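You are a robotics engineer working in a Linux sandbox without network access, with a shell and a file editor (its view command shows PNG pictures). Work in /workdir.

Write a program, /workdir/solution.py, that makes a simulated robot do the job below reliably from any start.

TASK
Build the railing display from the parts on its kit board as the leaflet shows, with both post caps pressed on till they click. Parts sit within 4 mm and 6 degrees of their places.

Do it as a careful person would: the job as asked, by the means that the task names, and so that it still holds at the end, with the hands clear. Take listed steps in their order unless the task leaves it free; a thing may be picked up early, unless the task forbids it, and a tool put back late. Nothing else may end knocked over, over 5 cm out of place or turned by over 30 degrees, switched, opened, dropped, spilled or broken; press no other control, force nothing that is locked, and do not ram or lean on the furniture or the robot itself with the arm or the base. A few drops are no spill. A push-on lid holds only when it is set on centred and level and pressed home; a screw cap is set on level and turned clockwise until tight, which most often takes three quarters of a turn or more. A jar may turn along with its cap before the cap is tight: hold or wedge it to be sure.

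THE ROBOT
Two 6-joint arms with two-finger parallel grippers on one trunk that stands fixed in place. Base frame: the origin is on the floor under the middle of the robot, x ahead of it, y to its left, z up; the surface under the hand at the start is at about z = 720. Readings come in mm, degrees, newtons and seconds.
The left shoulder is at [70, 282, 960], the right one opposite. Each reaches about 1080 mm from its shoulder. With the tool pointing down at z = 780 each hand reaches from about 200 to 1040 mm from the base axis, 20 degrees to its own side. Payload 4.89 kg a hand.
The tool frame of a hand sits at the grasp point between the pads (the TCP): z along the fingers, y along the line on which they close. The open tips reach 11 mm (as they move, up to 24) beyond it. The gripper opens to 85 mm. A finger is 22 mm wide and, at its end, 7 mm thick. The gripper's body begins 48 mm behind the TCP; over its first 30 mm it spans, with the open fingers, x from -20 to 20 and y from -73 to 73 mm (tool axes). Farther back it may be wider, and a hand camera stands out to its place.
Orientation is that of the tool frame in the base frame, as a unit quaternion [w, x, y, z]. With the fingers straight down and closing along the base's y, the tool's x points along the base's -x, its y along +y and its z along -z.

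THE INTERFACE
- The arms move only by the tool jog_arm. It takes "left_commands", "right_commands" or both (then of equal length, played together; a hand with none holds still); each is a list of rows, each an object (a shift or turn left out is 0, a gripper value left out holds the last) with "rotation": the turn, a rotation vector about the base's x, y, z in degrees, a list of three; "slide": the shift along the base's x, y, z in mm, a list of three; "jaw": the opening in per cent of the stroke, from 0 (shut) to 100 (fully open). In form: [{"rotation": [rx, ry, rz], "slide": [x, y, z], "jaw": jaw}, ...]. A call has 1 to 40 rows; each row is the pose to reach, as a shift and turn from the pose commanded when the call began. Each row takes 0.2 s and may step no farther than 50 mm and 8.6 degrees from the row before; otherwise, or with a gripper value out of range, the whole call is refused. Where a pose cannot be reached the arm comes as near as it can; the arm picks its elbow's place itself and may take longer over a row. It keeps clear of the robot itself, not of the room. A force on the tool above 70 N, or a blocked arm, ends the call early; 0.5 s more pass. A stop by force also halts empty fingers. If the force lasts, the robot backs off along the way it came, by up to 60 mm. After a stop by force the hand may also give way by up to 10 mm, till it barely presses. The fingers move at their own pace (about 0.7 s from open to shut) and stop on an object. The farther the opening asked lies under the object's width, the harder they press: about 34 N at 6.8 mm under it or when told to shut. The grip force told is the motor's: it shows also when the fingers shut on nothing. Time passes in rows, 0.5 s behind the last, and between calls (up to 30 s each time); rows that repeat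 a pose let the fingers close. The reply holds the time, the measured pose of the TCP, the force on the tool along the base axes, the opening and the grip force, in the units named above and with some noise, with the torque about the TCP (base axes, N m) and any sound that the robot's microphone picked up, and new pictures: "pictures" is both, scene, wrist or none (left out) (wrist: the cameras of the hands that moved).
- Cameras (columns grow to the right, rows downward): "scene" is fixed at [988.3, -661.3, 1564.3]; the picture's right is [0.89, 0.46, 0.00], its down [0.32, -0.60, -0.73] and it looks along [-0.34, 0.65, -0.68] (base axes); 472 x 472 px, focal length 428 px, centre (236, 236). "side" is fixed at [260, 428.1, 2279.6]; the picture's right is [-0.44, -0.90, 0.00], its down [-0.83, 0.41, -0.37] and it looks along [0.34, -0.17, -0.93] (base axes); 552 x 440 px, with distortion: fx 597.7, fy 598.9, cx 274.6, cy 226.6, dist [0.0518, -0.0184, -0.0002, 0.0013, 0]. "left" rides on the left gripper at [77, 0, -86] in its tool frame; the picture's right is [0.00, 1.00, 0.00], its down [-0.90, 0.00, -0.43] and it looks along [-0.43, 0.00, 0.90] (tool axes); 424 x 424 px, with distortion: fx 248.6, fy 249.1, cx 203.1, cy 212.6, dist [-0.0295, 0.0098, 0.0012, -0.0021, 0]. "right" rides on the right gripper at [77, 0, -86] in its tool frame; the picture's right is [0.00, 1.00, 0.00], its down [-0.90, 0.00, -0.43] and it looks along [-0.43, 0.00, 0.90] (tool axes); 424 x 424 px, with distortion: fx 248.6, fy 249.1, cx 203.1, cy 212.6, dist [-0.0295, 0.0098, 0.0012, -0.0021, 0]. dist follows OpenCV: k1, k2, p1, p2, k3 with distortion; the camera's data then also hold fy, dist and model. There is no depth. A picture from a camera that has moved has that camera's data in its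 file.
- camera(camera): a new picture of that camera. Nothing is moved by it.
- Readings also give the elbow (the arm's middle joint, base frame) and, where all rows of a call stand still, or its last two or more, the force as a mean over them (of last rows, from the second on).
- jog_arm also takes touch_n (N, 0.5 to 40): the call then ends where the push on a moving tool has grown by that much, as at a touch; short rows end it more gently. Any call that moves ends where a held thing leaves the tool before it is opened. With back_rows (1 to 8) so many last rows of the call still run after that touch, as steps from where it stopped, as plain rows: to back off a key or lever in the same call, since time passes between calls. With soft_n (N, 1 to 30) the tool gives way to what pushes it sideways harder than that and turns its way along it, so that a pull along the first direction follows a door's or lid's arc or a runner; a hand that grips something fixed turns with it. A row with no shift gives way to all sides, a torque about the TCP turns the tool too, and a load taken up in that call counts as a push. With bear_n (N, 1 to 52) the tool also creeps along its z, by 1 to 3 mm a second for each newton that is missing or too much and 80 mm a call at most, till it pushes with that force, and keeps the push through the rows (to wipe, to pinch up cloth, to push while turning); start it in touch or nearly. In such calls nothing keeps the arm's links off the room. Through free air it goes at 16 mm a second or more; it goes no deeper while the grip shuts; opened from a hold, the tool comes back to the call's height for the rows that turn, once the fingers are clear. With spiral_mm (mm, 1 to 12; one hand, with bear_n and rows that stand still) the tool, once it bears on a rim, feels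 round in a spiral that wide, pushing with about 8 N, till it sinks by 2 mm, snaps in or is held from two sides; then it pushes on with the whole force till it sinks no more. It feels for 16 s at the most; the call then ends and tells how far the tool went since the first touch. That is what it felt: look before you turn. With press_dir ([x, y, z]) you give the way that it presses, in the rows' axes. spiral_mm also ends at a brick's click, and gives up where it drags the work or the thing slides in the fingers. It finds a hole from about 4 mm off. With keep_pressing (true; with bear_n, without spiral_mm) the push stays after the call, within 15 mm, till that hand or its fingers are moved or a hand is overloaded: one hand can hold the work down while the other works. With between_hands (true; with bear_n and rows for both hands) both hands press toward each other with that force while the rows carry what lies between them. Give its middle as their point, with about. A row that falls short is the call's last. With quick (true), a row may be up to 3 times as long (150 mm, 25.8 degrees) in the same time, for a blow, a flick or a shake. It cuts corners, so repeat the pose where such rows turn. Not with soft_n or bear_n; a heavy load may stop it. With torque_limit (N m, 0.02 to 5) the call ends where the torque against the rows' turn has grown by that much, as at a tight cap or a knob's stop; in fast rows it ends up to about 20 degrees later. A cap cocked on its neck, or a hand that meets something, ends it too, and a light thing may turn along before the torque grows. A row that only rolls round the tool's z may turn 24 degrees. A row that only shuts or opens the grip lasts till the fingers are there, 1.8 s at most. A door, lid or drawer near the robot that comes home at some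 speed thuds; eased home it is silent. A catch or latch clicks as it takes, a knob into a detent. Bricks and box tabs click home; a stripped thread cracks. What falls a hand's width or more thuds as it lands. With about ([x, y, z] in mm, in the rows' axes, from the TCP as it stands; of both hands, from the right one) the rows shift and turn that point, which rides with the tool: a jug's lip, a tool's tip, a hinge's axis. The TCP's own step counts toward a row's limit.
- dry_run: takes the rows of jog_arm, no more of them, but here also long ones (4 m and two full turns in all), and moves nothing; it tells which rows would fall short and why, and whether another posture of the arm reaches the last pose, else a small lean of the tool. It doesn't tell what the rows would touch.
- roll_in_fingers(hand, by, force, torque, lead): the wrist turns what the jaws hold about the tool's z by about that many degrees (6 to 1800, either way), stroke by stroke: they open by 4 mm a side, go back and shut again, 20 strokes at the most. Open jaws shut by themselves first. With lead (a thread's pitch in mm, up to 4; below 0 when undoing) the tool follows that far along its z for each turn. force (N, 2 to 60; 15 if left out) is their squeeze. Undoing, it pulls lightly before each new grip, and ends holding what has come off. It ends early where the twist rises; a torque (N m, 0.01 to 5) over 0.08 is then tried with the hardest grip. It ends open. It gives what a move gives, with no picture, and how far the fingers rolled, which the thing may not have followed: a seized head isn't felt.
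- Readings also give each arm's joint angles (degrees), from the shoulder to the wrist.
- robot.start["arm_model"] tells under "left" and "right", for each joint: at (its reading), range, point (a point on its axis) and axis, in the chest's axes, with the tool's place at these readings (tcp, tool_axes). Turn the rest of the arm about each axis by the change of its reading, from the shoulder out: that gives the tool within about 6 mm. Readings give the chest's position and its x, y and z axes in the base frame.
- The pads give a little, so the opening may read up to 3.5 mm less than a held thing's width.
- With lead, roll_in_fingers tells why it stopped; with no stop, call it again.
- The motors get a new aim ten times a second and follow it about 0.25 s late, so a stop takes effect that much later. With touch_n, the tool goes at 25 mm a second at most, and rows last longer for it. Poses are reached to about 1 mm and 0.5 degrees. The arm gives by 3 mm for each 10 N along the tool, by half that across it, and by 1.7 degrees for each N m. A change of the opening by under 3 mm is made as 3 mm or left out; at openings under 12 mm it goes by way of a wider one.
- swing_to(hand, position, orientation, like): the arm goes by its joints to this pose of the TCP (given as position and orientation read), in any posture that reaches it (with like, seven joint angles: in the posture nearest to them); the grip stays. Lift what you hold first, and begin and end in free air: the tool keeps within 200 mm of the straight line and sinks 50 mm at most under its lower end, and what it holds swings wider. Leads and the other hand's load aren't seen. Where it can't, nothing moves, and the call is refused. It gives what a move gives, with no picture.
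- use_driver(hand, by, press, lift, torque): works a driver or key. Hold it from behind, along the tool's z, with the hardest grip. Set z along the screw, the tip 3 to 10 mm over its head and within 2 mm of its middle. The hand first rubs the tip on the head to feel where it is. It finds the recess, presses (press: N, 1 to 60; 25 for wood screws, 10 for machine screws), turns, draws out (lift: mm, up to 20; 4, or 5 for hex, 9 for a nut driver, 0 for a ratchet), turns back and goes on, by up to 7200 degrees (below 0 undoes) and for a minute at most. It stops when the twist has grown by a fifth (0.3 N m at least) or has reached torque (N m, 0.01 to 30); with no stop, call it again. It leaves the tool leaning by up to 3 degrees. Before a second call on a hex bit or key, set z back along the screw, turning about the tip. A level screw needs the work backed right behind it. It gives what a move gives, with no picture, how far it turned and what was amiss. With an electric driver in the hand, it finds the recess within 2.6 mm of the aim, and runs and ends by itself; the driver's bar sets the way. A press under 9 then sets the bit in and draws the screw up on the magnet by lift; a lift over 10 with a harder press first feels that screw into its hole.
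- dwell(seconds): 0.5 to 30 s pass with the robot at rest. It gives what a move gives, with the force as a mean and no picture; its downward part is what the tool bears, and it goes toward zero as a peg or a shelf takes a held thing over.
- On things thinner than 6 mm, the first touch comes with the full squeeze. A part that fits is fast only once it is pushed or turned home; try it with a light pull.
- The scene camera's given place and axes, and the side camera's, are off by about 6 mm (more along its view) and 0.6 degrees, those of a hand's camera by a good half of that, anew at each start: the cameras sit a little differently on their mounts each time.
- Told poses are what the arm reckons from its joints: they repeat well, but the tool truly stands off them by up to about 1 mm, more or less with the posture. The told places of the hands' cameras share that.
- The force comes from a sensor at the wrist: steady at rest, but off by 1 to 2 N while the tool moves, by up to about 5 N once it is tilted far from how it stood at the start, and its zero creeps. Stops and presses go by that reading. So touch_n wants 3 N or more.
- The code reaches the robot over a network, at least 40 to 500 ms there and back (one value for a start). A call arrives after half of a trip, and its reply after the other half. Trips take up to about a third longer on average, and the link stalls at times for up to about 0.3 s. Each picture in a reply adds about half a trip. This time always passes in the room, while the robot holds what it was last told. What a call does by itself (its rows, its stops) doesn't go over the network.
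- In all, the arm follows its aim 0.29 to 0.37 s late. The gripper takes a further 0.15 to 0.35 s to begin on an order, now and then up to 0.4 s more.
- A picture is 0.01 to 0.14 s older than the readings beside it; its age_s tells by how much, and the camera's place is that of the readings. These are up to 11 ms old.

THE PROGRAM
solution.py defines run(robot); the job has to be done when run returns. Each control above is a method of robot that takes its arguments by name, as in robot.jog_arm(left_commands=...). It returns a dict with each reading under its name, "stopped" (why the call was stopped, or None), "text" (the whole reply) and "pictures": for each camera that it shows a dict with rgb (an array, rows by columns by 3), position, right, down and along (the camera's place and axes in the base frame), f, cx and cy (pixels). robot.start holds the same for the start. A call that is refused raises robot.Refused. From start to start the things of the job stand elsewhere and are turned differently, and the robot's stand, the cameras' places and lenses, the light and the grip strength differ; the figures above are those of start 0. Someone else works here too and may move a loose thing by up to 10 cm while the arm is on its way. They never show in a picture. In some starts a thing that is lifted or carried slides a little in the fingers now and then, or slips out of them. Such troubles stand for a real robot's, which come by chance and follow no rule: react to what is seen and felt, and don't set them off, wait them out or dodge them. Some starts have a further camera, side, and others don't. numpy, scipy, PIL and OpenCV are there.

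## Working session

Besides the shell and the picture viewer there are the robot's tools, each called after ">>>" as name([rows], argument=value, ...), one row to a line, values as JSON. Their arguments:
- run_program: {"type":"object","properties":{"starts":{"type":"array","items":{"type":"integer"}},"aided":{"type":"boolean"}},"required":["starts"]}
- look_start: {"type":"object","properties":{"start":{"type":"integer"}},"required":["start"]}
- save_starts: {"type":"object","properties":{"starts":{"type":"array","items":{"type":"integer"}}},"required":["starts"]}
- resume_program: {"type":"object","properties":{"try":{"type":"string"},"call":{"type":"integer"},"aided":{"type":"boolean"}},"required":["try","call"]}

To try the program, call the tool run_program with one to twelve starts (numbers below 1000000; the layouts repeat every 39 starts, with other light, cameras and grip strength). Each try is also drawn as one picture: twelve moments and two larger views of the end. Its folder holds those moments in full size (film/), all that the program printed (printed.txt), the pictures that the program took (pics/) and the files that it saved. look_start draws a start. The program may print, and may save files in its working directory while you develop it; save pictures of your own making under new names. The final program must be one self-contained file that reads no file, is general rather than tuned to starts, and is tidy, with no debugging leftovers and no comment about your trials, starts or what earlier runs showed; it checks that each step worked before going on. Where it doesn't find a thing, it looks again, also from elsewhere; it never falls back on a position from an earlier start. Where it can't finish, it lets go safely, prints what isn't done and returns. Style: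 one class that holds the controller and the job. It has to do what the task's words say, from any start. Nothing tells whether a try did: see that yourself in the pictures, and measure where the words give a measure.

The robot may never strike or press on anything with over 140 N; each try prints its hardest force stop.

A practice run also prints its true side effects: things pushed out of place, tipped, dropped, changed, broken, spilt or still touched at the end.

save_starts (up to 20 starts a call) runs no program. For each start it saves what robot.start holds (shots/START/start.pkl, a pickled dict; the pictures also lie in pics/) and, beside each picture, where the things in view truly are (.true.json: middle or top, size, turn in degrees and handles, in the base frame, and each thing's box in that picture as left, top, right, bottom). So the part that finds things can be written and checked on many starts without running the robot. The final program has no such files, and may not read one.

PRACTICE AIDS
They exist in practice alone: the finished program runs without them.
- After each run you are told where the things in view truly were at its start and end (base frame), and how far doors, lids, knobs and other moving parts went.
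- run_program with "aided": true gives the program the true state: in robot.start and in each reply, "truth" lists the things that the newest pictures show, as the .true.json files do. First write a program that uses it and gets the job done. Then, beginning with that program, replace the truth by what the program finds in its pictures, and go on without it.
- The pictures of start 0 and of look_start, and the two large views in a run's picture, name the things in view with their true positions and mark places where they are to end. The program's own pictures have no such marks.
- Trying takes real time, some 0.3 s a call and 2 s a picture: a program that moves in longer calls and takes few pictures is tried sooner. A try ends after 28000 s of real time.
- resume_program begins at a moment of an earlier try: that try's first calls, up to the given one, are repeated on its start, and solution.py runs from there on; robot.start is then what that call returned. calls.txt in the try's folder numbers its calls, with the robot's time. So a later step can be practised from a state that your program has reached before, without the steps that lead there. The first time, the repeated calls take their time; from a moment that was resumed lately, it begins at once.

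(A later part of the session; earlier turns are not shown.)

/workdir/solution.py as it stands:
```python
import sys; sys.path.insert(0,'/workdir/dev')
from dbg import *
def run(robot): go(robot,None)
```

>>> run_program(starts=[148,149,150,151,152,153,154,155,156,157,158,159])

```text
start 148: the program ran to its end; ended at 1259 s after 518 calls; force stops 0; side effects: none; picture: runs/037_start148/film.png
truly, at the start (base frame, mm): white trim collar middle [739.0, 460.0, 740.0], turned 81.0 degrees; bracketed post sleeve middle [888.0, -385.0, 828.0], turned -90.0 degrees; white trim collar middle [806.0, 582.0, 740.0], turned 179.0 degrees; bracketed post sleeve middle [821.0, -120.0, 841.0], turned -65.0 degrees; white rail support middle [719.0, 707.0, 732.0], turned 176.0 degrees; white bottom rail middle [663.0, 503.0, 746.0], turned -90.0 degrees; silver guide rail middle [663.0, 183.0, 742.0], turned -90.0 degrees; black baluster middle [758.0, -93.0, 804.0], turned -90.0 degrees; black baluster middle [758.0, -140.0, 804.0], turned -90.0 degrees; black baluster middle [758.0, -187.0, 804.0], turned -90.0 degrees; black baluster middle [758.0, -234.0, 804.0], turned -90.0 degrees; black baluster middle [758.0, -281.0, 804.0], turned -90.0 degrees; cedar hand rail middle [633.0, -246.0, 744.0], turned 85.0 degrees; black post cap middle [868.0, 473.0, 748.0], turned -95.0 degrees; black post cap middle [881.0, 715.0, 738.0], turned -13.0 degrees; railing display base middle [813.0, 183.0, 800.0], turned -90.0 degrees
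truly, at the end (base frame, mm): white trim collar middle [813.0, 352.0, 768.0], turned 90.0 degrees; bracketed post sleeve middle [813.0, 22.0, 869.0], turned 90.0 degrees; white trim collar middle [813.0, 13.0, 768.0], turned 180.0 degrees; bracketed post sleeve middle [814.0, 344.0, 869.0], turned -90.0 degrees; white rail support middle [813.0, 183.0, 781.0], turned -15.0 degrees; white bottom rail middle [814.0, 183.0, 819.0], turned 90.0 degrees; silver guide rail middle [814.0, 183.0, 945.0], turned 90.0 degrees; black baluster middle [814.0, 277.0, 882.0], turned -86.0 degrees; black baluster middle [814.0, 230.0, 882.0], turned -30.0 degrees; black baluster middle [815.0, 183.0, 882.0], turned -45.0 degrees; black baluster middle [814.0, 135.0, 882.0], turned -45.0 degrees; black baluster middle [814.0, 89.0, 882.0], turned -48.0 degrees; cedar hand rail middle [814.0, 183.0, 957.0], turned 90.0 degrees; black post cap middle [814.0, 353.0, 986.0], turned 90.0 degrees; black post cap middle [813.0, 13.0, 986.0], turned -90.0 degrees; vice jaw middle [532.0, -580.0, 950.0], slid to -0.0 (shut 0.0, open 80.0)
truly, parts that move: vice jaw slides from 0 (shut) to 80 (open) mm: -0 at the start, -0 to -0 on the way, -0 at the end
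baluster: the baluster slipped out of the fingers; trying again
The railing display is built and both caps have clicked.

start 149: the program ran to its end; ended at 1110 s after 503 calls; force stops 0; side effects: none; picture: runs/037_start149/film.png
truly, at the start (base frame, mm): white trim collar middle [736.0, 551.0, 740.0], turned 16.0 degrees; bracketed post sleeve middle [911.0, -106.0, 841.0], turned -91.0 degrees; white trim collar middle [777.0, 699.0, 737.0], turned 138.0 degrees; bracketed post sleeve middle [842.0, -375.0, 825.0], turned 0.0 degrees; white rail support middle [867.0, 674.0, 753.0], turned 103.0 degrees; white bottom rail middle [618.0, 520.0, 746.0], turned 96.0 degrees; silver guide rail middle [663.0, 183.0, 742.0], turned -90.0 degrees; black baluster middle [758.0, -93.0, 804.0], turned -90.0 degrees; black baluster middle [758.0, -140.0, 804.0], turned -90.0 degrees; black baluster middle [758.0, -187.0, 804.0], turned -90.0 degrees; black baluster middle [758.0, -234.0, 804.0], turned -90.0 degrees; black baluster middle [758.0, -281.0, 804.0], turned -90.0 degrees; cedar hand rail middle [695.0, -136.0, 744.0], turned -88.0 degrees; black post cap middle [868.0, 473.0, 748.0], turned -95.0 degrees; black post cap middle [868.0, 568.0, 748.0], turned -85.0 degrees; railing display base middle [813.0, 183.0, 800.0], turned -90.0 degrees
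truly, at the end (base frame, mm): white trim collar middle [813.0, 13.0, 768.0], turned -180.0 degrees; bracketed post sleeve middle [813.0, 343.0, 869.0], turned -90.0 degrees; white trim collar middle [813.0, 352.0, 768.0], turned 90.0 degrees; bracketed post sleeve middle [813.0, 22.0, 869.0], turned 90.0 degrees; white rail support middle [814.0, 183.0, 781.0], turned 88.0 degrees; white bottom rail middle [813.0, 183.0, 819.0], turned 90.0 degrees; silver guide rail middle [813.0, 183.0, 945.0], turned 90.0 degrees; black baluster middle [813.0, 277.0, 882.0], turned -45.0 degrees; black baluster middle [813.0, 229.0, 882.0], turned -31.0 degrees; black baluster middle [814.0, 182.0, 882.0], turned -30.0 degrees; black baluster middle [814.0, 135.0, 882.0], turned -75.0 degrees; black baluster middle [814.0, 89.0, 882.0], turned -46.0 degrees; cedar hand rail middle [813.0, 183.0, 957.0], turned -90.0 degrees; black post cap middle [813.0, 352.0, 986.0], turned 0.0 degrees; black post cap middle [813.0, 13.0, 986.0], turned -90.0 degrees; vice jaw middle [532.0, -580.0, 950.0], slid to -0.0 (shut 0.0, open 80.0)
truly, parts that move: vice jaw slides from 0 (shut) to 80 (open) mm: -0 at the start, -0 to -0 on the way, -0 at the end
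The railing display is built and both caps have clicked.

start 150: the program ran to its end; ended at 1192 s after 524 calls; force stops 0; side effects: none; picture: runs/037_start150/film.png
truly, at the start (base frame, mm): white trim collar middle [743.0, 564.0, 740.0], turned -112.0 degrees; bracketed post sleeve middle [864.0, -53.0, 841.0], turned -96.0 degrees; white trim collar middle [745.0, 782.0, 740.0], turned 75.0 degrees; bracketed post sleeve middle [833.0, -186.0, 841.0], turned 11.0 degrees; white rail support middle [856.0, 815.0, 742.0], turned 142.0 degrees; white bottom rail middle [629.0, 610.0, 746.0], turned 96.0 degrees; silver guide rail middle [663.0, 283.0, 742.0], turned -90.0 degrees; black baluster middle [758.0, 7.0, 804.0], turned -90.0 degrees; black baluster middle [758.0, -40.0, 804.0], turned -90.0 degrees; black baluster middle [758.0, -87.0, 804.0], turned -90.0 degrees; black baluster middle [758.0, -134.0, 804.0], turned -90.0 degrees; black baluster middle [758.0, -181.0, 804.0], turned -90.0 degrees; cedar hand rail middle [707.0, -145.0, 744.0], turned -88.0 degrees; black post cap middle [891.0, 597.0, 748.0], turned 176.0 degrees; black post cap middle [839.0, 700.0, 748.0], turned 176.0 degrees; vice jaw middle [532.0, -480.0, 950.0], slid to -0.0 (shut 0.0, open 80.0)
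truly, at the end (base frame, mm): white trim collar middle [813.0, 113.0, 768.0], turned -90.0 degrees; bracketed post sleeve middle [813.0, 443.0, 869.0], turned -90.0 degrees; white trim collar middle [813.0, 452.0, 768.0], turned 0.0 degrees; bracketed post sleeve middle [813.0, 121.0, 869.0], turned 90.0 degrees; white rail support middle [814.0, 283.0, 781.0], turned 69.0 degrees; white bottom rail middle [813.0, 282.0, 819.0], turned 90.0 degrees; silver guide rail middle [813.0, 282.0, 945.0], turned 90.0 degrees; black baluster middle [814.0, 376.0, 882.0], turned -75.0 degrees; black baluster middle [814.0, 329.0, 882.0], turned -61.0 degrees; black baluster middle [813.0, 282.0, 882.0], turned -75.0 degrees; black baluster middle [813.0, 235.0, 882.0], turned -45.0 degrees; black baluster middle [813.0, 188.0, 882.0], turned -59.0 degrees; cedar hand rail middle [813.0, 282.0, 957.0], turned 90.0 degrees; black post cap middle [813.0, 112.0, 986.0], turned 180.0 degrees; black post cap middle [813.0, 452.0, 986.0], turned -180.0 degrees; vice jaw middle [532.0, -480.0, 950.0], slid to -0.0 (shut 0.0, open 80.0)
truly, parts that move: vice jaw slides from 0 (shut) to 80 (open) mm: -0 at the start, -0 to -0 on the way, -0 at the end
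cap: the fingers met something on their way to the cap; trying again
cap: the cap slipped out of the fingers; trying again
The railing display is built and both caps have clicked.

start 151: the program ran to its end; ended at 1198 s after 504 calls; force stops 0; side effects: none; picture: runs/037_start151/film.png
truly, at the start (base frame, mm): white trim collar middle [758.0, 533.0, 740.0], turned -94.0 degrees; bracketed post sleeve middle [861.0, -134.0, 841.0], turned 146.0 degrees; white trim collar middle [765.0, 630.0, 740.0], turned 167.0 degrees; bracketed post sleeve middle [686.0, -5.0, 841.0], turned 16.0 degrees; white rail support middle [879.0, 678.0, 753.0], turned -17.0 degrees; white bottom rail middle [656.0, 597.0, 746.0], turned -88.0 degrees; silver guide rail middle [663.0, 233.0, 742.0], turned -90.0 degrees; black baluster middle [758.0, -43.0, 804.0], turned -90.0 degrees; black baluster middle [758.0, -90.0, 804.0], turned -90.0 degrees; black baluster middle [758.0, -137.0, 804.0], turned -90.0 degrees; black baluster middle [758.0, -184.0, 804.0], turned -90.0 degrees; black baluster middle [758.0, -231.0, 804.0], turned -90.0 degrees; cedar hand rail middle [655.0, -248.0, 744.0], turned 70.0 degrees; black post cap middle [854.0, 780.0, 737.0], turned 168.0 degrees; black post cap middle [738.0, 747.0, 744.0], turned -82.0 degrees; vice jaw middle [532.0, -530.0, 950.0], slid to -0.0 (shut 0.0, open 80.0)
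truly, at the end (base frame, mm): white trim collar middle [813.0, 62.0, 768.0], turned -90.0 degrees; bracketed post sleeve middle [814.0, 72.0, 869.0], turned 90.0 degrees; white trim collar middle [813.0, 403.0, 768.0], turned 90.0 degrees; bracketed post sleeve middle [813.0, 393.0, 869.0], turned -90.0 degrees; white rail support middle [814.0, 233.0, 781.0], turned -74.0 degrees; white bottom rail middle [814.0, 233.0, 819.0], turned -90.0 degrees; silver guide rail middle [814.0, 232.0, 945.0], turned -90.0 degrees; black baluster middle [814.0, 326.0, 882.0], turned -135.0 degrees; black baluster middle [814.0, 279.0, 882.0], turned -105.0 degrees; black baluster middle [814.0, 233.0, 882.0], turned -90.0 degrees; black baluster middle [813.0, 185.0, 882.0], turned -75.0 degrees; black baluster middle [814.0, 138.0, 882.0], turned -75.0 degrees; cedar hand rail middle [814.0, 231.0, 957.0], turned 90.0 degrees; black post cap middle [813.0, 402.0, 986.0], turned 90.0 degrees; black post cap middle [814.0, 63.0, 986.0], turned 180.0 degrees; vice jaw middle [532.0, -530.0, 950.0], slid to -0.0 (shut 0.0, open 80.0)
truly, parts that move: vice jaw slides from 0 (shut) to 80 (open) mm: -0 at the start, -0 to -0 on the way, -0 at the end
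support: the fingers missed the support; trying again
The railing display is built and both caps have clicked.

start 152: the program ran to its end; ended at 1055 s after 541 calls; force stops 0; side effects: none; picture: runs/037_start152/film.png
truly, at the start (base frame, mm): white trim collar middle [758.0, 483.0, 740.0], turned -94.0 degrees; bracketed post sleeve middle [888.0, -157.0, 841.0], turned -9.0 degrees; white trim collar middle [735.0, 623.0, 740.0], turned -95.0 degrees; bracketed post sleeve middle [852.0, -298.0, 841.0], turned 175.0 degrees; white rail support middle [842.0, 655.0, 753.0], turned 156.0 degrees; white bottom rail middle [663.0, 503.0, 746.0], turned -90.0 degrees; silver guide rail middle [663.0, 183.0, 742.0], turned -90.0 degrees; black baluster middle [758.0, -93.0, 804.0], turned -90.0 degrees; black baluster middle [758.0, -140.0, 804.0], turned -90.0 degrees; black baluster middle [758.0, -187.0, 804.0], turned -90.0 degrees; black baluster middle [758.0, -234.0, 804.0], turned -90.0 degrees; black baluster middle [758.0, -281.0, 804.0], turned -90.0 degrees; cedar hand rail middle [639.0, -244.0, 744.0], turned -98.0 degrees; black post cap middle [887.0, 742.0, 737.0], turned -17.0 degrees; black post cap middle [854.0, 581.0, 748.0], turned -118.0 degrees; vice jaw middle [532.0, -580.0, 950.0], slid to -0.0 (shut 0.0, open 80.0)
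truly, at the end (base frame, mm): white trim collar middle [813.0, 13.0, 768.0], turned 180.0 degrees; bracketed post sleeve middle [814.0, 344.0, 869.0], turned -90.0 degrees; white trim collar middle [814.0, 352.0, 768.0], turned 0.0 degrees; bracketed post sleeve middle [812.0, 21.0, 869.0], turned 91.0 degrees; white rail support middle [814.0, 183.0, 781.0], turned 96.0 degrees; white bottom rail middle [813.0, 183.0, 819.0], turned 89.0 degrees; silver guide rail middle [814.0, 182.0, 945.0], turned 90.0 degrees; black baluster middle [814.0, 277.0, 882.0], turned -120.0 degrees; black baluster middle [814.0, 230.0, 882.0], turned -90.0 degrees; black baluster middle [814.0, 182.0, 882.0], turned -60.0 degrees; black baluster middle [813.0, 135.0, 882.0], turned -75.0 degrees; black baluster middle [812.0, 88.0, 882.0], turned -60.0 degrees; cedar hand rail middle [813.0, 181.0, 957.0], turned -90.0 degrees; black post cap middle [813.0, 12.0, 986.0], turned -90.0 degrees; black post cap middle [814.0, 353.0, 986.0], turned 91.0 degrees; vice jaw middle [532.0, -580.0, 950.0], slid to -0.0 (shut 0.0, open 80.0)
truly, parts that move: vice jaw slides from 0 (shut) to 80 (open) mm: -0 at the start, -0 to -0 on the way, -0 at the end
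collar: the collar slipped out of the fingers; trying again
collar: the collar slipped out of the fingers; trying again
The railing display is built and both caps have clicked.

start 153: the program ran to its end; ended at 967 s after 487 calls; force stops 0; side effects: none; picture: runs/037_start153/film.png
truly, at the start (base frame, mm): white trim collar middle [826.0, 475.0, 740.0], turned 91.0 degrees; bracketed post sleeve middle [883.0, -103.0, 841.0], turned 166.0 degrees; white trim collar middle [810.0, 652.0, 740.0], turned -164.0 degrees; bracketed post sleeve middle [931.0, -308.0, 841.0], turned 110.0 degrees; white rail support middle [962.0, 664.0, 753.0], turned -84.0 degrees; white bottom rail middle [713.0, 503.0, 746.0], turned -90.0 degrees; silver guide rail middle [713.0, 183.0, 742.0], turned -90.0 degrees; black baluster middle [808.0, -93.0, 804.0], turned -90.0 degrees; black baluster middle [808.0, -140.0, 804.0], turned -90.0 degrees; black baluster middle [808.0, -187.0, 804.0], turned -90.0 degrees; black baluster middle [808.0, -234.0, 804.0], turned -90.0 degrees; black baluster middle [808.0, -281.0, 804.0], turned -90.0 degrees; cedar hand rail middle [705.0, -222.0, 744.0], turned 92.0 degrees; black post cap middle [918.0, 473.0, 748.0], turned -95.0 degrees; black post cap middle [918.0, 568.0, 748.0], turned -85.0 degrees; railing display base middle [863.0, 183.0, 800.0], turned -90.0 degrees
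truly, at the end (base frame, mm): white trim collar middle [863.0, 13.0, 768.0], turned -180.0 degrees; bracketed post sleeve middle [863.0, 344.0, 869.0], turned -90.0 degrees; white trim collar middle [862.0, 353.0, 768.0], turned 90.0 degrees; bracketed post sleeve middle [863.0, 22.0, 869.0], turned 90.0 degrees; white rail support middle [864.0, 182.0, 781.0], turned -114.0 degrees; white bottom rail middle [863.0, 183.0, 819.0], turned -90.0 degrees; silver guide rail middle [863.0, 182.0, 945.0], turned 90.0 degrees; black baluster middle [863.0, 277.0, 882.0], turned -75.0 degrees; black baluster middle [863.0, 230.0, 882.0], turned -45.0 degrees; black baluster middle [863.0, 183.0, 882.0], turned -45.0 degrees; black baluster middle [863.0, 136.0, 882.0], turned -45.0 degrees; black baluster middle [863.0, 89.0, 882.0], turned -59.0 degrees; cedar hand rail middle [863.0, 182.0, 957.0], turned 90.0 degrees; black post cap middle [863.0, 353.0, 986.0], turned -90.0 degrees; black post cap middle [863.0, 13.0, 986.0], turned -90.0 degrees; vice jaw middle [582.0, -580.0, 950.0], slid to -0.0 (shut 0.0, open 80.0)
truly, parts that move: vice jaw slides from 0 (shut) to 80 (open) mm: -0 at the start, -0 to -0 on the way, -0 at the end
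The railing display is built and both caps have clicked.

start 154: the program ran to its end; ended at 1086 s after 565 calls; force stops 0; side effects: none; picture: runs/037_start154/film.png
truly, at the start (base frame, mm): white trim collar middle [752.0, 505.0, 740.0], turned -95.0 degrees; bracketed post sleeve middle [855.0, -368.0, 831.0], turned 86.0 degrees; white trim collar middle [720.0, 610.0, 740.0], turned 12.0 degrees; bracketed post sleeve middle [753.0, -385.0, 828.0], turned 180.0 degrees; white rail support middle [828.0, 733.0, 742.0], turned -48.0 degrees; white bottom rail middle [595.0, 573.0, 735.0], turned 90.0 degrees; silver guide rail middle [663.0, 183.0, 742.0], turned -90.0 degrees; black baluster middle [758.0, -93.0, 804.0], turned -90.0 degrees; black baluster middle [758.0, -140.0, 804.0], turned -90.0 degrees; black baluster middle [758.0, -187.0, 804.0], turned -90.0 degrees; black baluster middle [758.0, -234.0, 804.0], turned -90.0 degrees; black baluster middle [758.0, -281.0, 804.0], turned -90.0 degrees; cedar hand rail middle [618.0, -142.0, 739.0], turned -87.0 degrees; black post cap middle [845.0, 481.0, 748.0], turned 16.0 degrees; black post cap middle [886.0, 584.0, 748.0], turned 164.0 degrees; vice jaw middle [532.0, -580.0, 950.0], slid to -0.0 (shut 0.0, open 80.0)
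truly, at the end (base frame, mm): white trim collar middle [813.0, 353.0, 768.0], turned 90.0 degrees; bracketed post sleeve middle [812.0, 22.0, 869.0], turned 90.0 degrees; white trim collar middle [813.0, 14.0, 768.0], turned -90.0 degrees; bracketed post sleeve middle [814.0, 343.0, 869.0], turned -90.0 degrees; white rail support middle [814.0, 183.0, 781.0], turned -93.0 degrees; white bottom rail middle [813.0, 182.0, 819.0], turned 89.0 degrees; silver guide rail middle [813.0, 182.0, 945.0], turned 89.0 degrees; black baluster middle [814.0, 276.0, 882.0], turned -105.0 degrees; black baluster middle [813.0, 229.0, 882.0], turned -75.0 degrees; black baluster middle [814.0, 183.0, 882.0], turned -60.0 degrees; black baluster middle [813.0, 135.0, 882.0], turned -60.0 degrees; black baluster middle [812.0, 89.0, 882.0], turned -60.0 degrees; cedar hand rail middle [813.0, 183.0, 957.0], turned -91.0 degrees; black post cap middle [814.0, 352.0, 986.0], turned 91.0 degrees; black post cap middle [813.0, 13.0, 986.0], turned 90.0 degrees; vice jaw middle [532.0, -580.0, 950.0], slid to -0.0 (shut 0.0, open 80.0)
truly, parts that move: vice jaw slides from 0 (shut) to 80 (open) mm: -0 at the start, -0 to -0 on the way, -0 at the end
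collar: the collar is no longer where it was; trying again
cap: the cap is no longer where it was; trying again
The railing display is built and both caps have clicked.

start 155: the program ran to its end; ended at 1027 s after 539 calls; force stops 0; side effects: none; picture: runs/037_start155/film.png
truly, at the start (base frame, mm): white trim collar middle [850.0, 455.0, 740.0], turned 92.0 degrees; bracketed post sleeve middle [865.0, -162.0, 841.0], turned -66.0 degrees; white trim collar middle [872.0, 742.0, 729.0], turned -100.0 degrees; bracketed post sleeve middle [1035.0, -239.0, 748.0], turned 92.0 degrees; white rail support middle [764.0, 457.0, 753.0], turned 95.0 degrees; white bottom rail middle [663.0, 503.0, 746.0], turned -90.0 degrees; silver guide rail middle [663.0, 183.0, 742.0], turned -90.0 degrees; black baluster middle [758.0, -93.0, 804.0], turned -90.0 degrees; black baluster middle [758.0, -140.0, 804.0], turned -90.0 degrees; black baluster middle [758.0, -187.0, 804.0], turned -90.0 degrees; black baluster middle [758.0, -234.0, 804.0], turned -90.0 degrees; black baluster middle [758.0, -281.0, 804.0], turned -90.0 degrees; cedar hand rail middle [643.0, -180.0, 744.0], turned 101.0 degrees; black post cap middle [767.0, 694.0, 745.0], turned 4.0 degrees; black post cap middle [866.0, 583.0, 748.0], turned -93.0 degrees; railing display base middle [813.0, 183.0, 800.0], turned -90.0 degrees
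truly, at the end (base frame, mm): white trim collar middle [812.0, 353.0, 768.0], turned 180.0 degrees; bracketed post sleeve middle [813.0, 344.0, 869.0], turned -90.0 degrees; white trim collar middle [813.0, 13.0, 768.0], turned -180.0 degrees; bracketed post sleeve middle [813.0, 22.0, 869.0], turned 90.0 degrees; white rail support middle [814.0, 182.0, 781.0], turned 139.0 degrees; white bottom rail middle [813.0, 183.0, 819.0], turned 90.0 degrees; silver guide rail middle [813.0, 183.0, 945.0], turned 90.0 degrees; black baluster middle [812.0, 276.0, 882.0], turned -45.0 degrees; black baluster middle [813.0, 229.0, 882.0], turned -90.0 degrees; black baluster middle [813.0, 183.0, 882.0], turned -60.0 degrees; black baluster middle [813.0, 136.0, 882.0], turned -78.0 degrees; black baluster middle [813.0, 88.0, 882.0], turned -42.0 degrees; cedar hand rail middle [813.0, 183.0, 957.0], turned 90.0 degrees; black post cap middle [813.0, 13.0, 986.0], turned -90.0 degrees; black post cap middle [813.0, 353.0, 986.0], turned -179.0 degrees; vice jaw middle [532.0, -580.0, 950.0], slid to -0.0 (shut 0.0, open 80.0)
truly, parts that move: vice jaw slides from 0 (shut) to 80 (open) mm: -0 at the start, -0 to -0 on the way, -0 at the end
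The railing display is built and both caps have clicked.

start 156: the program ran to its end; ended at 1085 s after 504 calls; force stops 0; side effects: none; picture: runs/037_start156/film.png
truly, at the start (base frame, mm): white trim collar middle [731.0, 506.0, 740.0], turned 125.0 degrees; bracketed post sleeve middle [879.0, -242.0, 841.0], turned 166.0 degrees; white trim collar middle [747.0, 663.0, 740.0], turned -27.0 degrees; bracketed post sleeve middle [748.0, -362.0, 830.0], turned 52.0 degrees; white rail support middle [897.0, 724.0, 742.0], turned 158.0 degrees; white bottom rail middle [628.0, 504.0, 746.0], turned -96.0 degrees; silver guide rail middle [663.0, 183.0, 742.0], turned -90.0 degrees; black baluster middle [758.0, -93.0, 804.0], turned -90.0 degrees; black baluster middle [758.0, -140.0, 804.0], turned -90.0 degrees; black baluster middle [758.0, -187.0, 804.0], turned -90.0 degrees; black baluster middle [758.0, -234.0, 804.0], turned -90.0 degrees; black baluster middle [758.0, -281.0, 804.0], turned -90.0 degrees; cedar hand rail middle [668.0, -137.0, 744.0], turned -90.0 degrees; black post cap middle [884.0, 460.0, 748.0], turned -85.0 degrees; black post cap middle [868.0, 568.0, 748.0], turned -85.0 degrees; railing kit board middle [768.0, 183.0, 740.0], turned -90.0 degrees
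truly, at the end (base frame, mm): white trim collar middle [813.0, 13.0, 768.0], turned -180.0 degrees; bracketed post sleeve middle [813.0, 343.0, 869.0], turned -90.0 degrees; white trim collar middle [813.0, 353.0, 768.0], turned -90.0 degrees; bracketed post sleeve middle [813.0, 22.0, 869.0], turned 90.0 degrees; white rail support middle [814.0, 183.0, 781.0], turned 112.0 degrees; white bottom rail middle [813.0, 181.0, 819.0], turned -90.0 degrees; silver guide rail middle [813.0, 181.0, 945.0], turned -90.0 degrees; black baluster middle [813.0, 275.0, 882.0], turned -75.0 degrees; black baluster middle [813.0, 228.0, 882.0], turned -90.0 degrees; black baluster middle [813.0, 181.0, 882.0], turned -56.0 degrees; black baluster middle [814.0, 135.0, 882.0], turned -75.0 degrees; black baluster middle [814.0, 87.0, 882.0], turned -44.0 degrees; cedar hand rail middle [814.0, 182.0, 957.0], turned -90.0 degrees; black post cap middle [813.0, 13.0, 986.0], turned 0.0 degrees; black post cap middle [813.0, 352.0, 986.0], turned 90.0 degrees; vice jaw middle [533.0, -580.0, 950.0], slid to -0.0 (shut 0.0, open 80.0)
truly, parts that move: vice jaw slides from 0 (shut) to 80 (open) mm: -0 at the start, -0 to -0 on the way, -0 at the end
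bottom rail: the bottom rail slipped out of the fingers; trying again
The railing display is built and both caps have clicked.

start 157: the program ran to its end; ended at 1021 s after 492 calls; force stops 0; side effects: none; picture: runs/037_start157/film.png
truly, at the start (base frame, mm): white trim collar middle [801.0, 520.0, 740.0], turned -36.0 degrees; bracketed post sleeve middle [800.0, -329.0, 830.0], turned -91.0 degrees; white trim collar middle [810.0, 631.0, 740.0], turned -109.0 degrees; bracketed post sleeve middle [954.0, -35.0, 841.0], turned -3.0 degrees; white rail support middle [943.0, 767.0, 732.0], turned 179.0 degrees; white bottom rail middle [713.0, 553.0, 746.0], turned -90.0 degrees; silver guide rail middle [666.0, 255.0, 742.0], turned 87.0 degrees; black baluster middle [808.0, -43.0, 804.0], turned -90.0 degrees; black baluster middle [808.0, -90.0, 804.0], turned -90.0 degrees; black baluster middle [808.0, -137.0, 804.0], turned -90.0 degrees; black baluster middle [808.0, -184.0, 804.0], turned -90.0 degrees; black baluster middle [808.0, -231.0, 804.0], turned -90.0 degrees; cedar hand rail middle [718.0, -87.0, 744.0], turned -90.0 degrees; black post cap middle [928.0, 556.0, 748.0], turned -18.0 degrees; black post cap middle [819.0, 731.0, 748.0], turned 88.0 degrees; vice screw bar middle [508.0, -530.0, 926.0], turned to -0.0 degrees (shut 0.0, open 200.0)
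truly, at the end (base frame, mm): white trim collar middle [863.0, 63.0, 768.0], turned 90.0 degrees; bracketed post sleeve middle [863.0, 72.0, 869.0], turned 91.0 degrees; white trim collar middle [863.0, 403.0, 768.0], turned -90.0 degrees; bracketed post sleeve middle [864.0, 393.0, 869.0], turned -90.0 degrees; white rail support middle [863.0, 233.0, 781.0], turned -54.0 degrees; white bottom rail middle [863.0, 232.0, 819.0], turned -90.0 degrees; silver guide rail middle [863.0, 232.0, 945.0], turned -90.0 degrees; black baluster middle [864.0, 325.0, 882.0], turned -64.0 degrees; black baluster middle [863.0, 280.0, 882.0], turned -45.0 degrees; black baluster middle [863.0, 231.0, 882.0], turned -45.0 degrees; black baluster middle [863.0, 185.0, 882.0], turned -46.0 degrees; black baluster middle [863.0, 138.0, 882.0], turned -45.0 degrees; cedar hand rail middle [863.0, 233.0, 957.0], turned -90.0 degrees; black post cap middle [864.0, 402.0, 986.0], turned -179.0 degrees; black post cap middle [863.0, 63.0, 986.0], turned 1.0 degrees; vice jaw middle [582.0, -530.0, 950.0], slid to -0.0 (shut 0.0, open 80.0)
truly, parts that move: vice screw bar turns from 0 (shut) to 200 (open) degrees: -0 at the start, -0 to -0 on the way, -0 at the end; vice jaw slides from 0 (shut) to 80 (open) mm: -0 at the start, -0 to -0 on the way, -0 at the end
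The railing display is built and both caps have clicked.

start 158: the program ran to its end; ended at 1154 s after 527 calls; force stops 0; side effects: none; picture: runs/037_start158/film.png
truly, at the start (base frame, mm): white trim collar middle [758.0, 483.0, 740.0], turned -94.0 degrees; bracketed post sleeve middle [842.0, -160.0, 841.0], turned 98.0 degrees; white trim collar middle [744.0, 692.0, 738.0], turned 89.0 degrees; bracketed post sleeve middle [1036.0, -43.0, 748.0], turned -90.0 degrees; white rail support middle [912.0, 632.0, 753.0], turned -112.0 degrees; white bottom rail middle [624.0, 566.0, 746.0], turned -93.0 degrees; silver guide rail middle [663.0, 183.0, 742.0], turned -90.0 degrees; black baluster middle [758.0, -93.0, 804.0], turned -90.0 degrees; black baluster middle [758.0, -140.0, 804.0], turned -90.0 degrees; black baluster middle [758.0, -187.0, 804.0], turned -90.0 degrees; black baluster middle [758.0, -234.0, 804.0], turned -90.0 degrees; black baluster middle [758.0, -281.0, 804.0], turned -90.0 degrees; cedar hand rail middle [668.0, -137.0, 744.0], turned -90.0 degrees; black post cap middle [857.0, 725.0, 737.0], turned 7.0 degrees; black post cap middle [846.0, 582.0, 748.0], turned -72.0 degrees; railing display base middle [813.0, 183.0, 800.0], turned -90.0 degrees
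truly, at the end (base frame, mm): white trim collar middle [813.0, 13.0, 768.0], turned 0.0 degrees; bracketed post sleeve middle [814.0, 344.0, 869.0], turned -90.0 degrees; white trim collar middle [813.0, 353.0, 768.0], turned 0.0 degrees; bracketed post sleeve middle [814.0, 22.0, 869.0], turned 90.0 degrees; white rail support middle [814.0, 183.0, 781.0], turned -128.0 degrees; white bottom rail middle [814.0, 183.0, 819.0], turned 90.0 degrees; silver guide rail middle [814.0, 184.0, 945.0], turned 90.0 degrees; black baluster middle [814.0, 277.0, 882.0], turned -45.0 degrees; black baluster middle [814.0, 230.0, 882.0], turned -15.0 degrees; black baluster middle [814.0, 183.0, 882.0], turned -45.0 degrees; black baluster middle [814.0, 136.0, 882.0], turned -15.0 degrees; black baluster middle [813.0, 89.0, 882.0], turned -45.0 degrees; cedar hand rail middle [814.0, 182.0, 957.0], turned -91.0 degrees; black post cap middle [814.0, 13.0, 986.0], turned -91.0 degrees; black post cap middle [814.0, 353.0, 986.0], turned -179.0 degrees; vice jaw middle [533.0, -580.0, 950.0], slid to -0.0 (shut 0.0, open 80.0)
truly, parts that move: vice jaw slides from 0 (shut) to 80 (open) mm: -0 at the start, -0 to -0 on the way, -0 at the end
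The railing display is built and both caps have clicked.

start 159: the program ran to its end; ended at 1025 s after 526 calls; force stops 0; side effects: none; picture: runs/037_start159/film.png
truly, at the start (base frame, mm): white trim collar middle [819.0, 522.0, 740.0], turned -118.0 degrees; bracketed post sleeve middle [896.0, -134.0, 841.0], turned 123.0 degrees; white trim collar middle [799.0, 654.0, 740.0], turned -137.0 degrees; bracketed post sleeve middle [903.0, -308.0, 841.0], turned -14.0 degrees; white rail support middle [947.0, 695.0, 742.0], turned 79.0 degrees; white bottom rail middle [713.0, 503.0, 746.0], turned -90.0 degrees; silver guide rail middle [728.0, 181.0, 742.0], turned 75.0 degrees; black baluster middle [808.0, -93.0, 804.0], turned -90.0 degrees; black baluster middle [808.0, -140.0, 804.0], turned -90.0 degrees; black baluster middle [808.0, -187.0, 804.0], turned -90.0 degrees; black baluster middle [808.0, -234.0, 804.0], turned -90.0 degrees; black baluster middle [808.0, -281.0, 804.0], turned -90.0 degrees; cedar hand rail middle [721.0, -182.0, 744.0], turned 104.0 degrees; black post cap middle [991.0, 293.0, 744.0], turned -94.0 degrees; black post cap middle [918.0, 568.0, 748.0], turned -85.0 degrees
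truly, at the end (base frame, mm): white trim collar middle [863.0, 353.0, 768.0], turned -180.0 degrees; bracketed post sleeve middle [864.0, 344.0, 869.0], turned -90.0 degrees; white trim collar middle [863.0, 13.0, 768.0], turned -180.0 degrees; bracketed post sleeve middle [864.0, 21.0, 869.0], turned 90.0 degrees; white rail support middle [863.0, 183.0, 781.0], turned -11.0 degrees; white bottom rail middle [864.0, 182.0, 819.0], turned -90.0 degrees; silver guide rail middle [864.0, 181.0, 945.0], turned 90.0 degrees; black baluster middle [865.0, 276.0, 882.0], turned -91.0 degrees; black baluster middle [864.0, 229.0, 882.0], turned -75.0 degrees; black baluster middle [864.0, 183.0, 882.0], turned -45.0 degrees; black baluster middle [864.0, 135.0, 882.0], turned -60.0 degrees; black baluster middle [864.0, 88.0, 882.0], turned -60.0 degrees; cedar hand rail middle [865.0, 182.0, 957.0], turned 90.0 degrees; black post cap middle [864.0, 353.0, 986.0], turned -179.0 degrees; black post cap middle [864.0, 12.0, 986.0], turned -90.0 degrees; vice jaw middle [582.0, -580.0, 950.0], slid to -0.0 (shut 0.0, open 80.0)
truly, parts that move: vice jaw slides from 0 (shut) to 80 (open) mm: -0 at the start, -0 to -0 on the way, -0 at the end
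baluster: the baluster slipped out of the fingers; trying again
The railing display is built and both caps have clicked.
```

```bash
cd /workdir && ls && ls runs 2>/dev/null | tail -5; cat build.py; wc -l src/*.py
```

```text
build.py
dev
fallback_021.py
grips
pics
res.sh
runs
shots
solution.py
src
src_013
src_021
src_027
src_030
src_030b
src_031
src_034
src_036
start0
sub.py
surv
tools.py
v
037_start155
037_start156
037_start157
037_start158
037_start159
import glob,sys
out=''
for f in sorted(glob.glob('/workdir/src/?_*.py')):
    t=''.join(l for l in open(f) if not l.rstrip().endswith('# BUILD')).strip('\n')
    out+=t+'\n\n\n'
open(sys.argv[1] if len(sys.argv)>1 else '/workdir/solution.py','w').write(out.rstrip('\n')+'\n')
   271 src/a_geometry.py
   188 src/b_parts.py
   264 src/c_vision.py
   261 src/d_search.py
   350 src/e_plan.py
   813 src/f_job.py
  2147 total
```

```bash
cd /workdir && python build.py && wc -l solution.py && awk 'length>120' solution.py | head; python -c "import solution; print('ok')"; ls runs/037_start150; cat runs/037_start150/printed.txt | head -60; cat runs/037_start151/printed.txt | head -60
```

```text
2142 solution.py
ok
calls.txt
film
film.png
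log.txt
o028_search.jpg
o037_collar.jpg
o042_collar.jpg
o048_collar.jpg
o054_collar.jpg
o062_collar.jpg
o071_collar.jpg
o076_collar.jpg
o082_collar.jpg
o088_collar.jpg
o096_collar.jpg
o105_sleeve.jpg
o110_sleeve.jpg
o116_sleeve.jpg
o124_sleeve.jpg
o133_sleeve.jpg
o138_sleeve.jpg
o144_sleeve.jpg
o152_sleeve.jpg
o161_support.jpg
o166_support.jpg
o172_support.jpg
o180_support.jpg
o189_bottom.jpg
o194_bottom.jpg
o200_bottom.jpg
o206_bottom.jpg
o212_bottom.jpg
o220_bottom.jpg
o229_guide.jpg
o234_guide.jpg
o240_guide.jpg
o246_guide.jpg
o252_guide.jpg
o260_guide.jpg
o269_baluster.jpg
o274_baluster.jpg
o280_baluster.jpg
o288_baluster.jpg
o297_baluster.jpg
o302_baluster.jpg
o308_baluster.jpg
o316_baluster.jpg
o325_baluster.jpg
o330_baluster.jpg
o336_baluster.jpg
o344_baluster.jpg
o353_baluster.jpg
o358_baluster.jpg
o364_baluster.jpg
o372_baluster.jpg
o381_baluster.jpg
o386_baluster.jpg
o392_baluster.jpg
o400_baluster.jpg
o409_hand.jpg
o415_hand.jpg
o421_hand.jpg
o429_hand.jpg
o443_search.jpg
o451_cap.jpg
o459_search.jpg
o468_cap.jpg
o473_cap.jpg
o479_cap.jpg
o488_cap.jpg
o497_cap.jpg
o502_cap.jpg
o508_cap.jpg
o517_cap.jpg
pics
printed.txt
solution.py
state028.pkl
state062.pkl
state096.pkl
state124.pkl
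state152.pkl
state180.pkl
state220.pkl
state260.pkl
state288.pkl
state316.pkl
state344.pkl
state372.pkl
state400.pkl
state429.pkl
state436.pkl
state452.pkl
state488.pkl
tape.pkl
cap: the fingers met something on their way to the cap; trying again
cap: the cap slipped out of the fingers; trying again
The railing display is built and both caps have clicked.
support: the fingers missed the support; trying again
The railing display is built and both caps have clicked.
```

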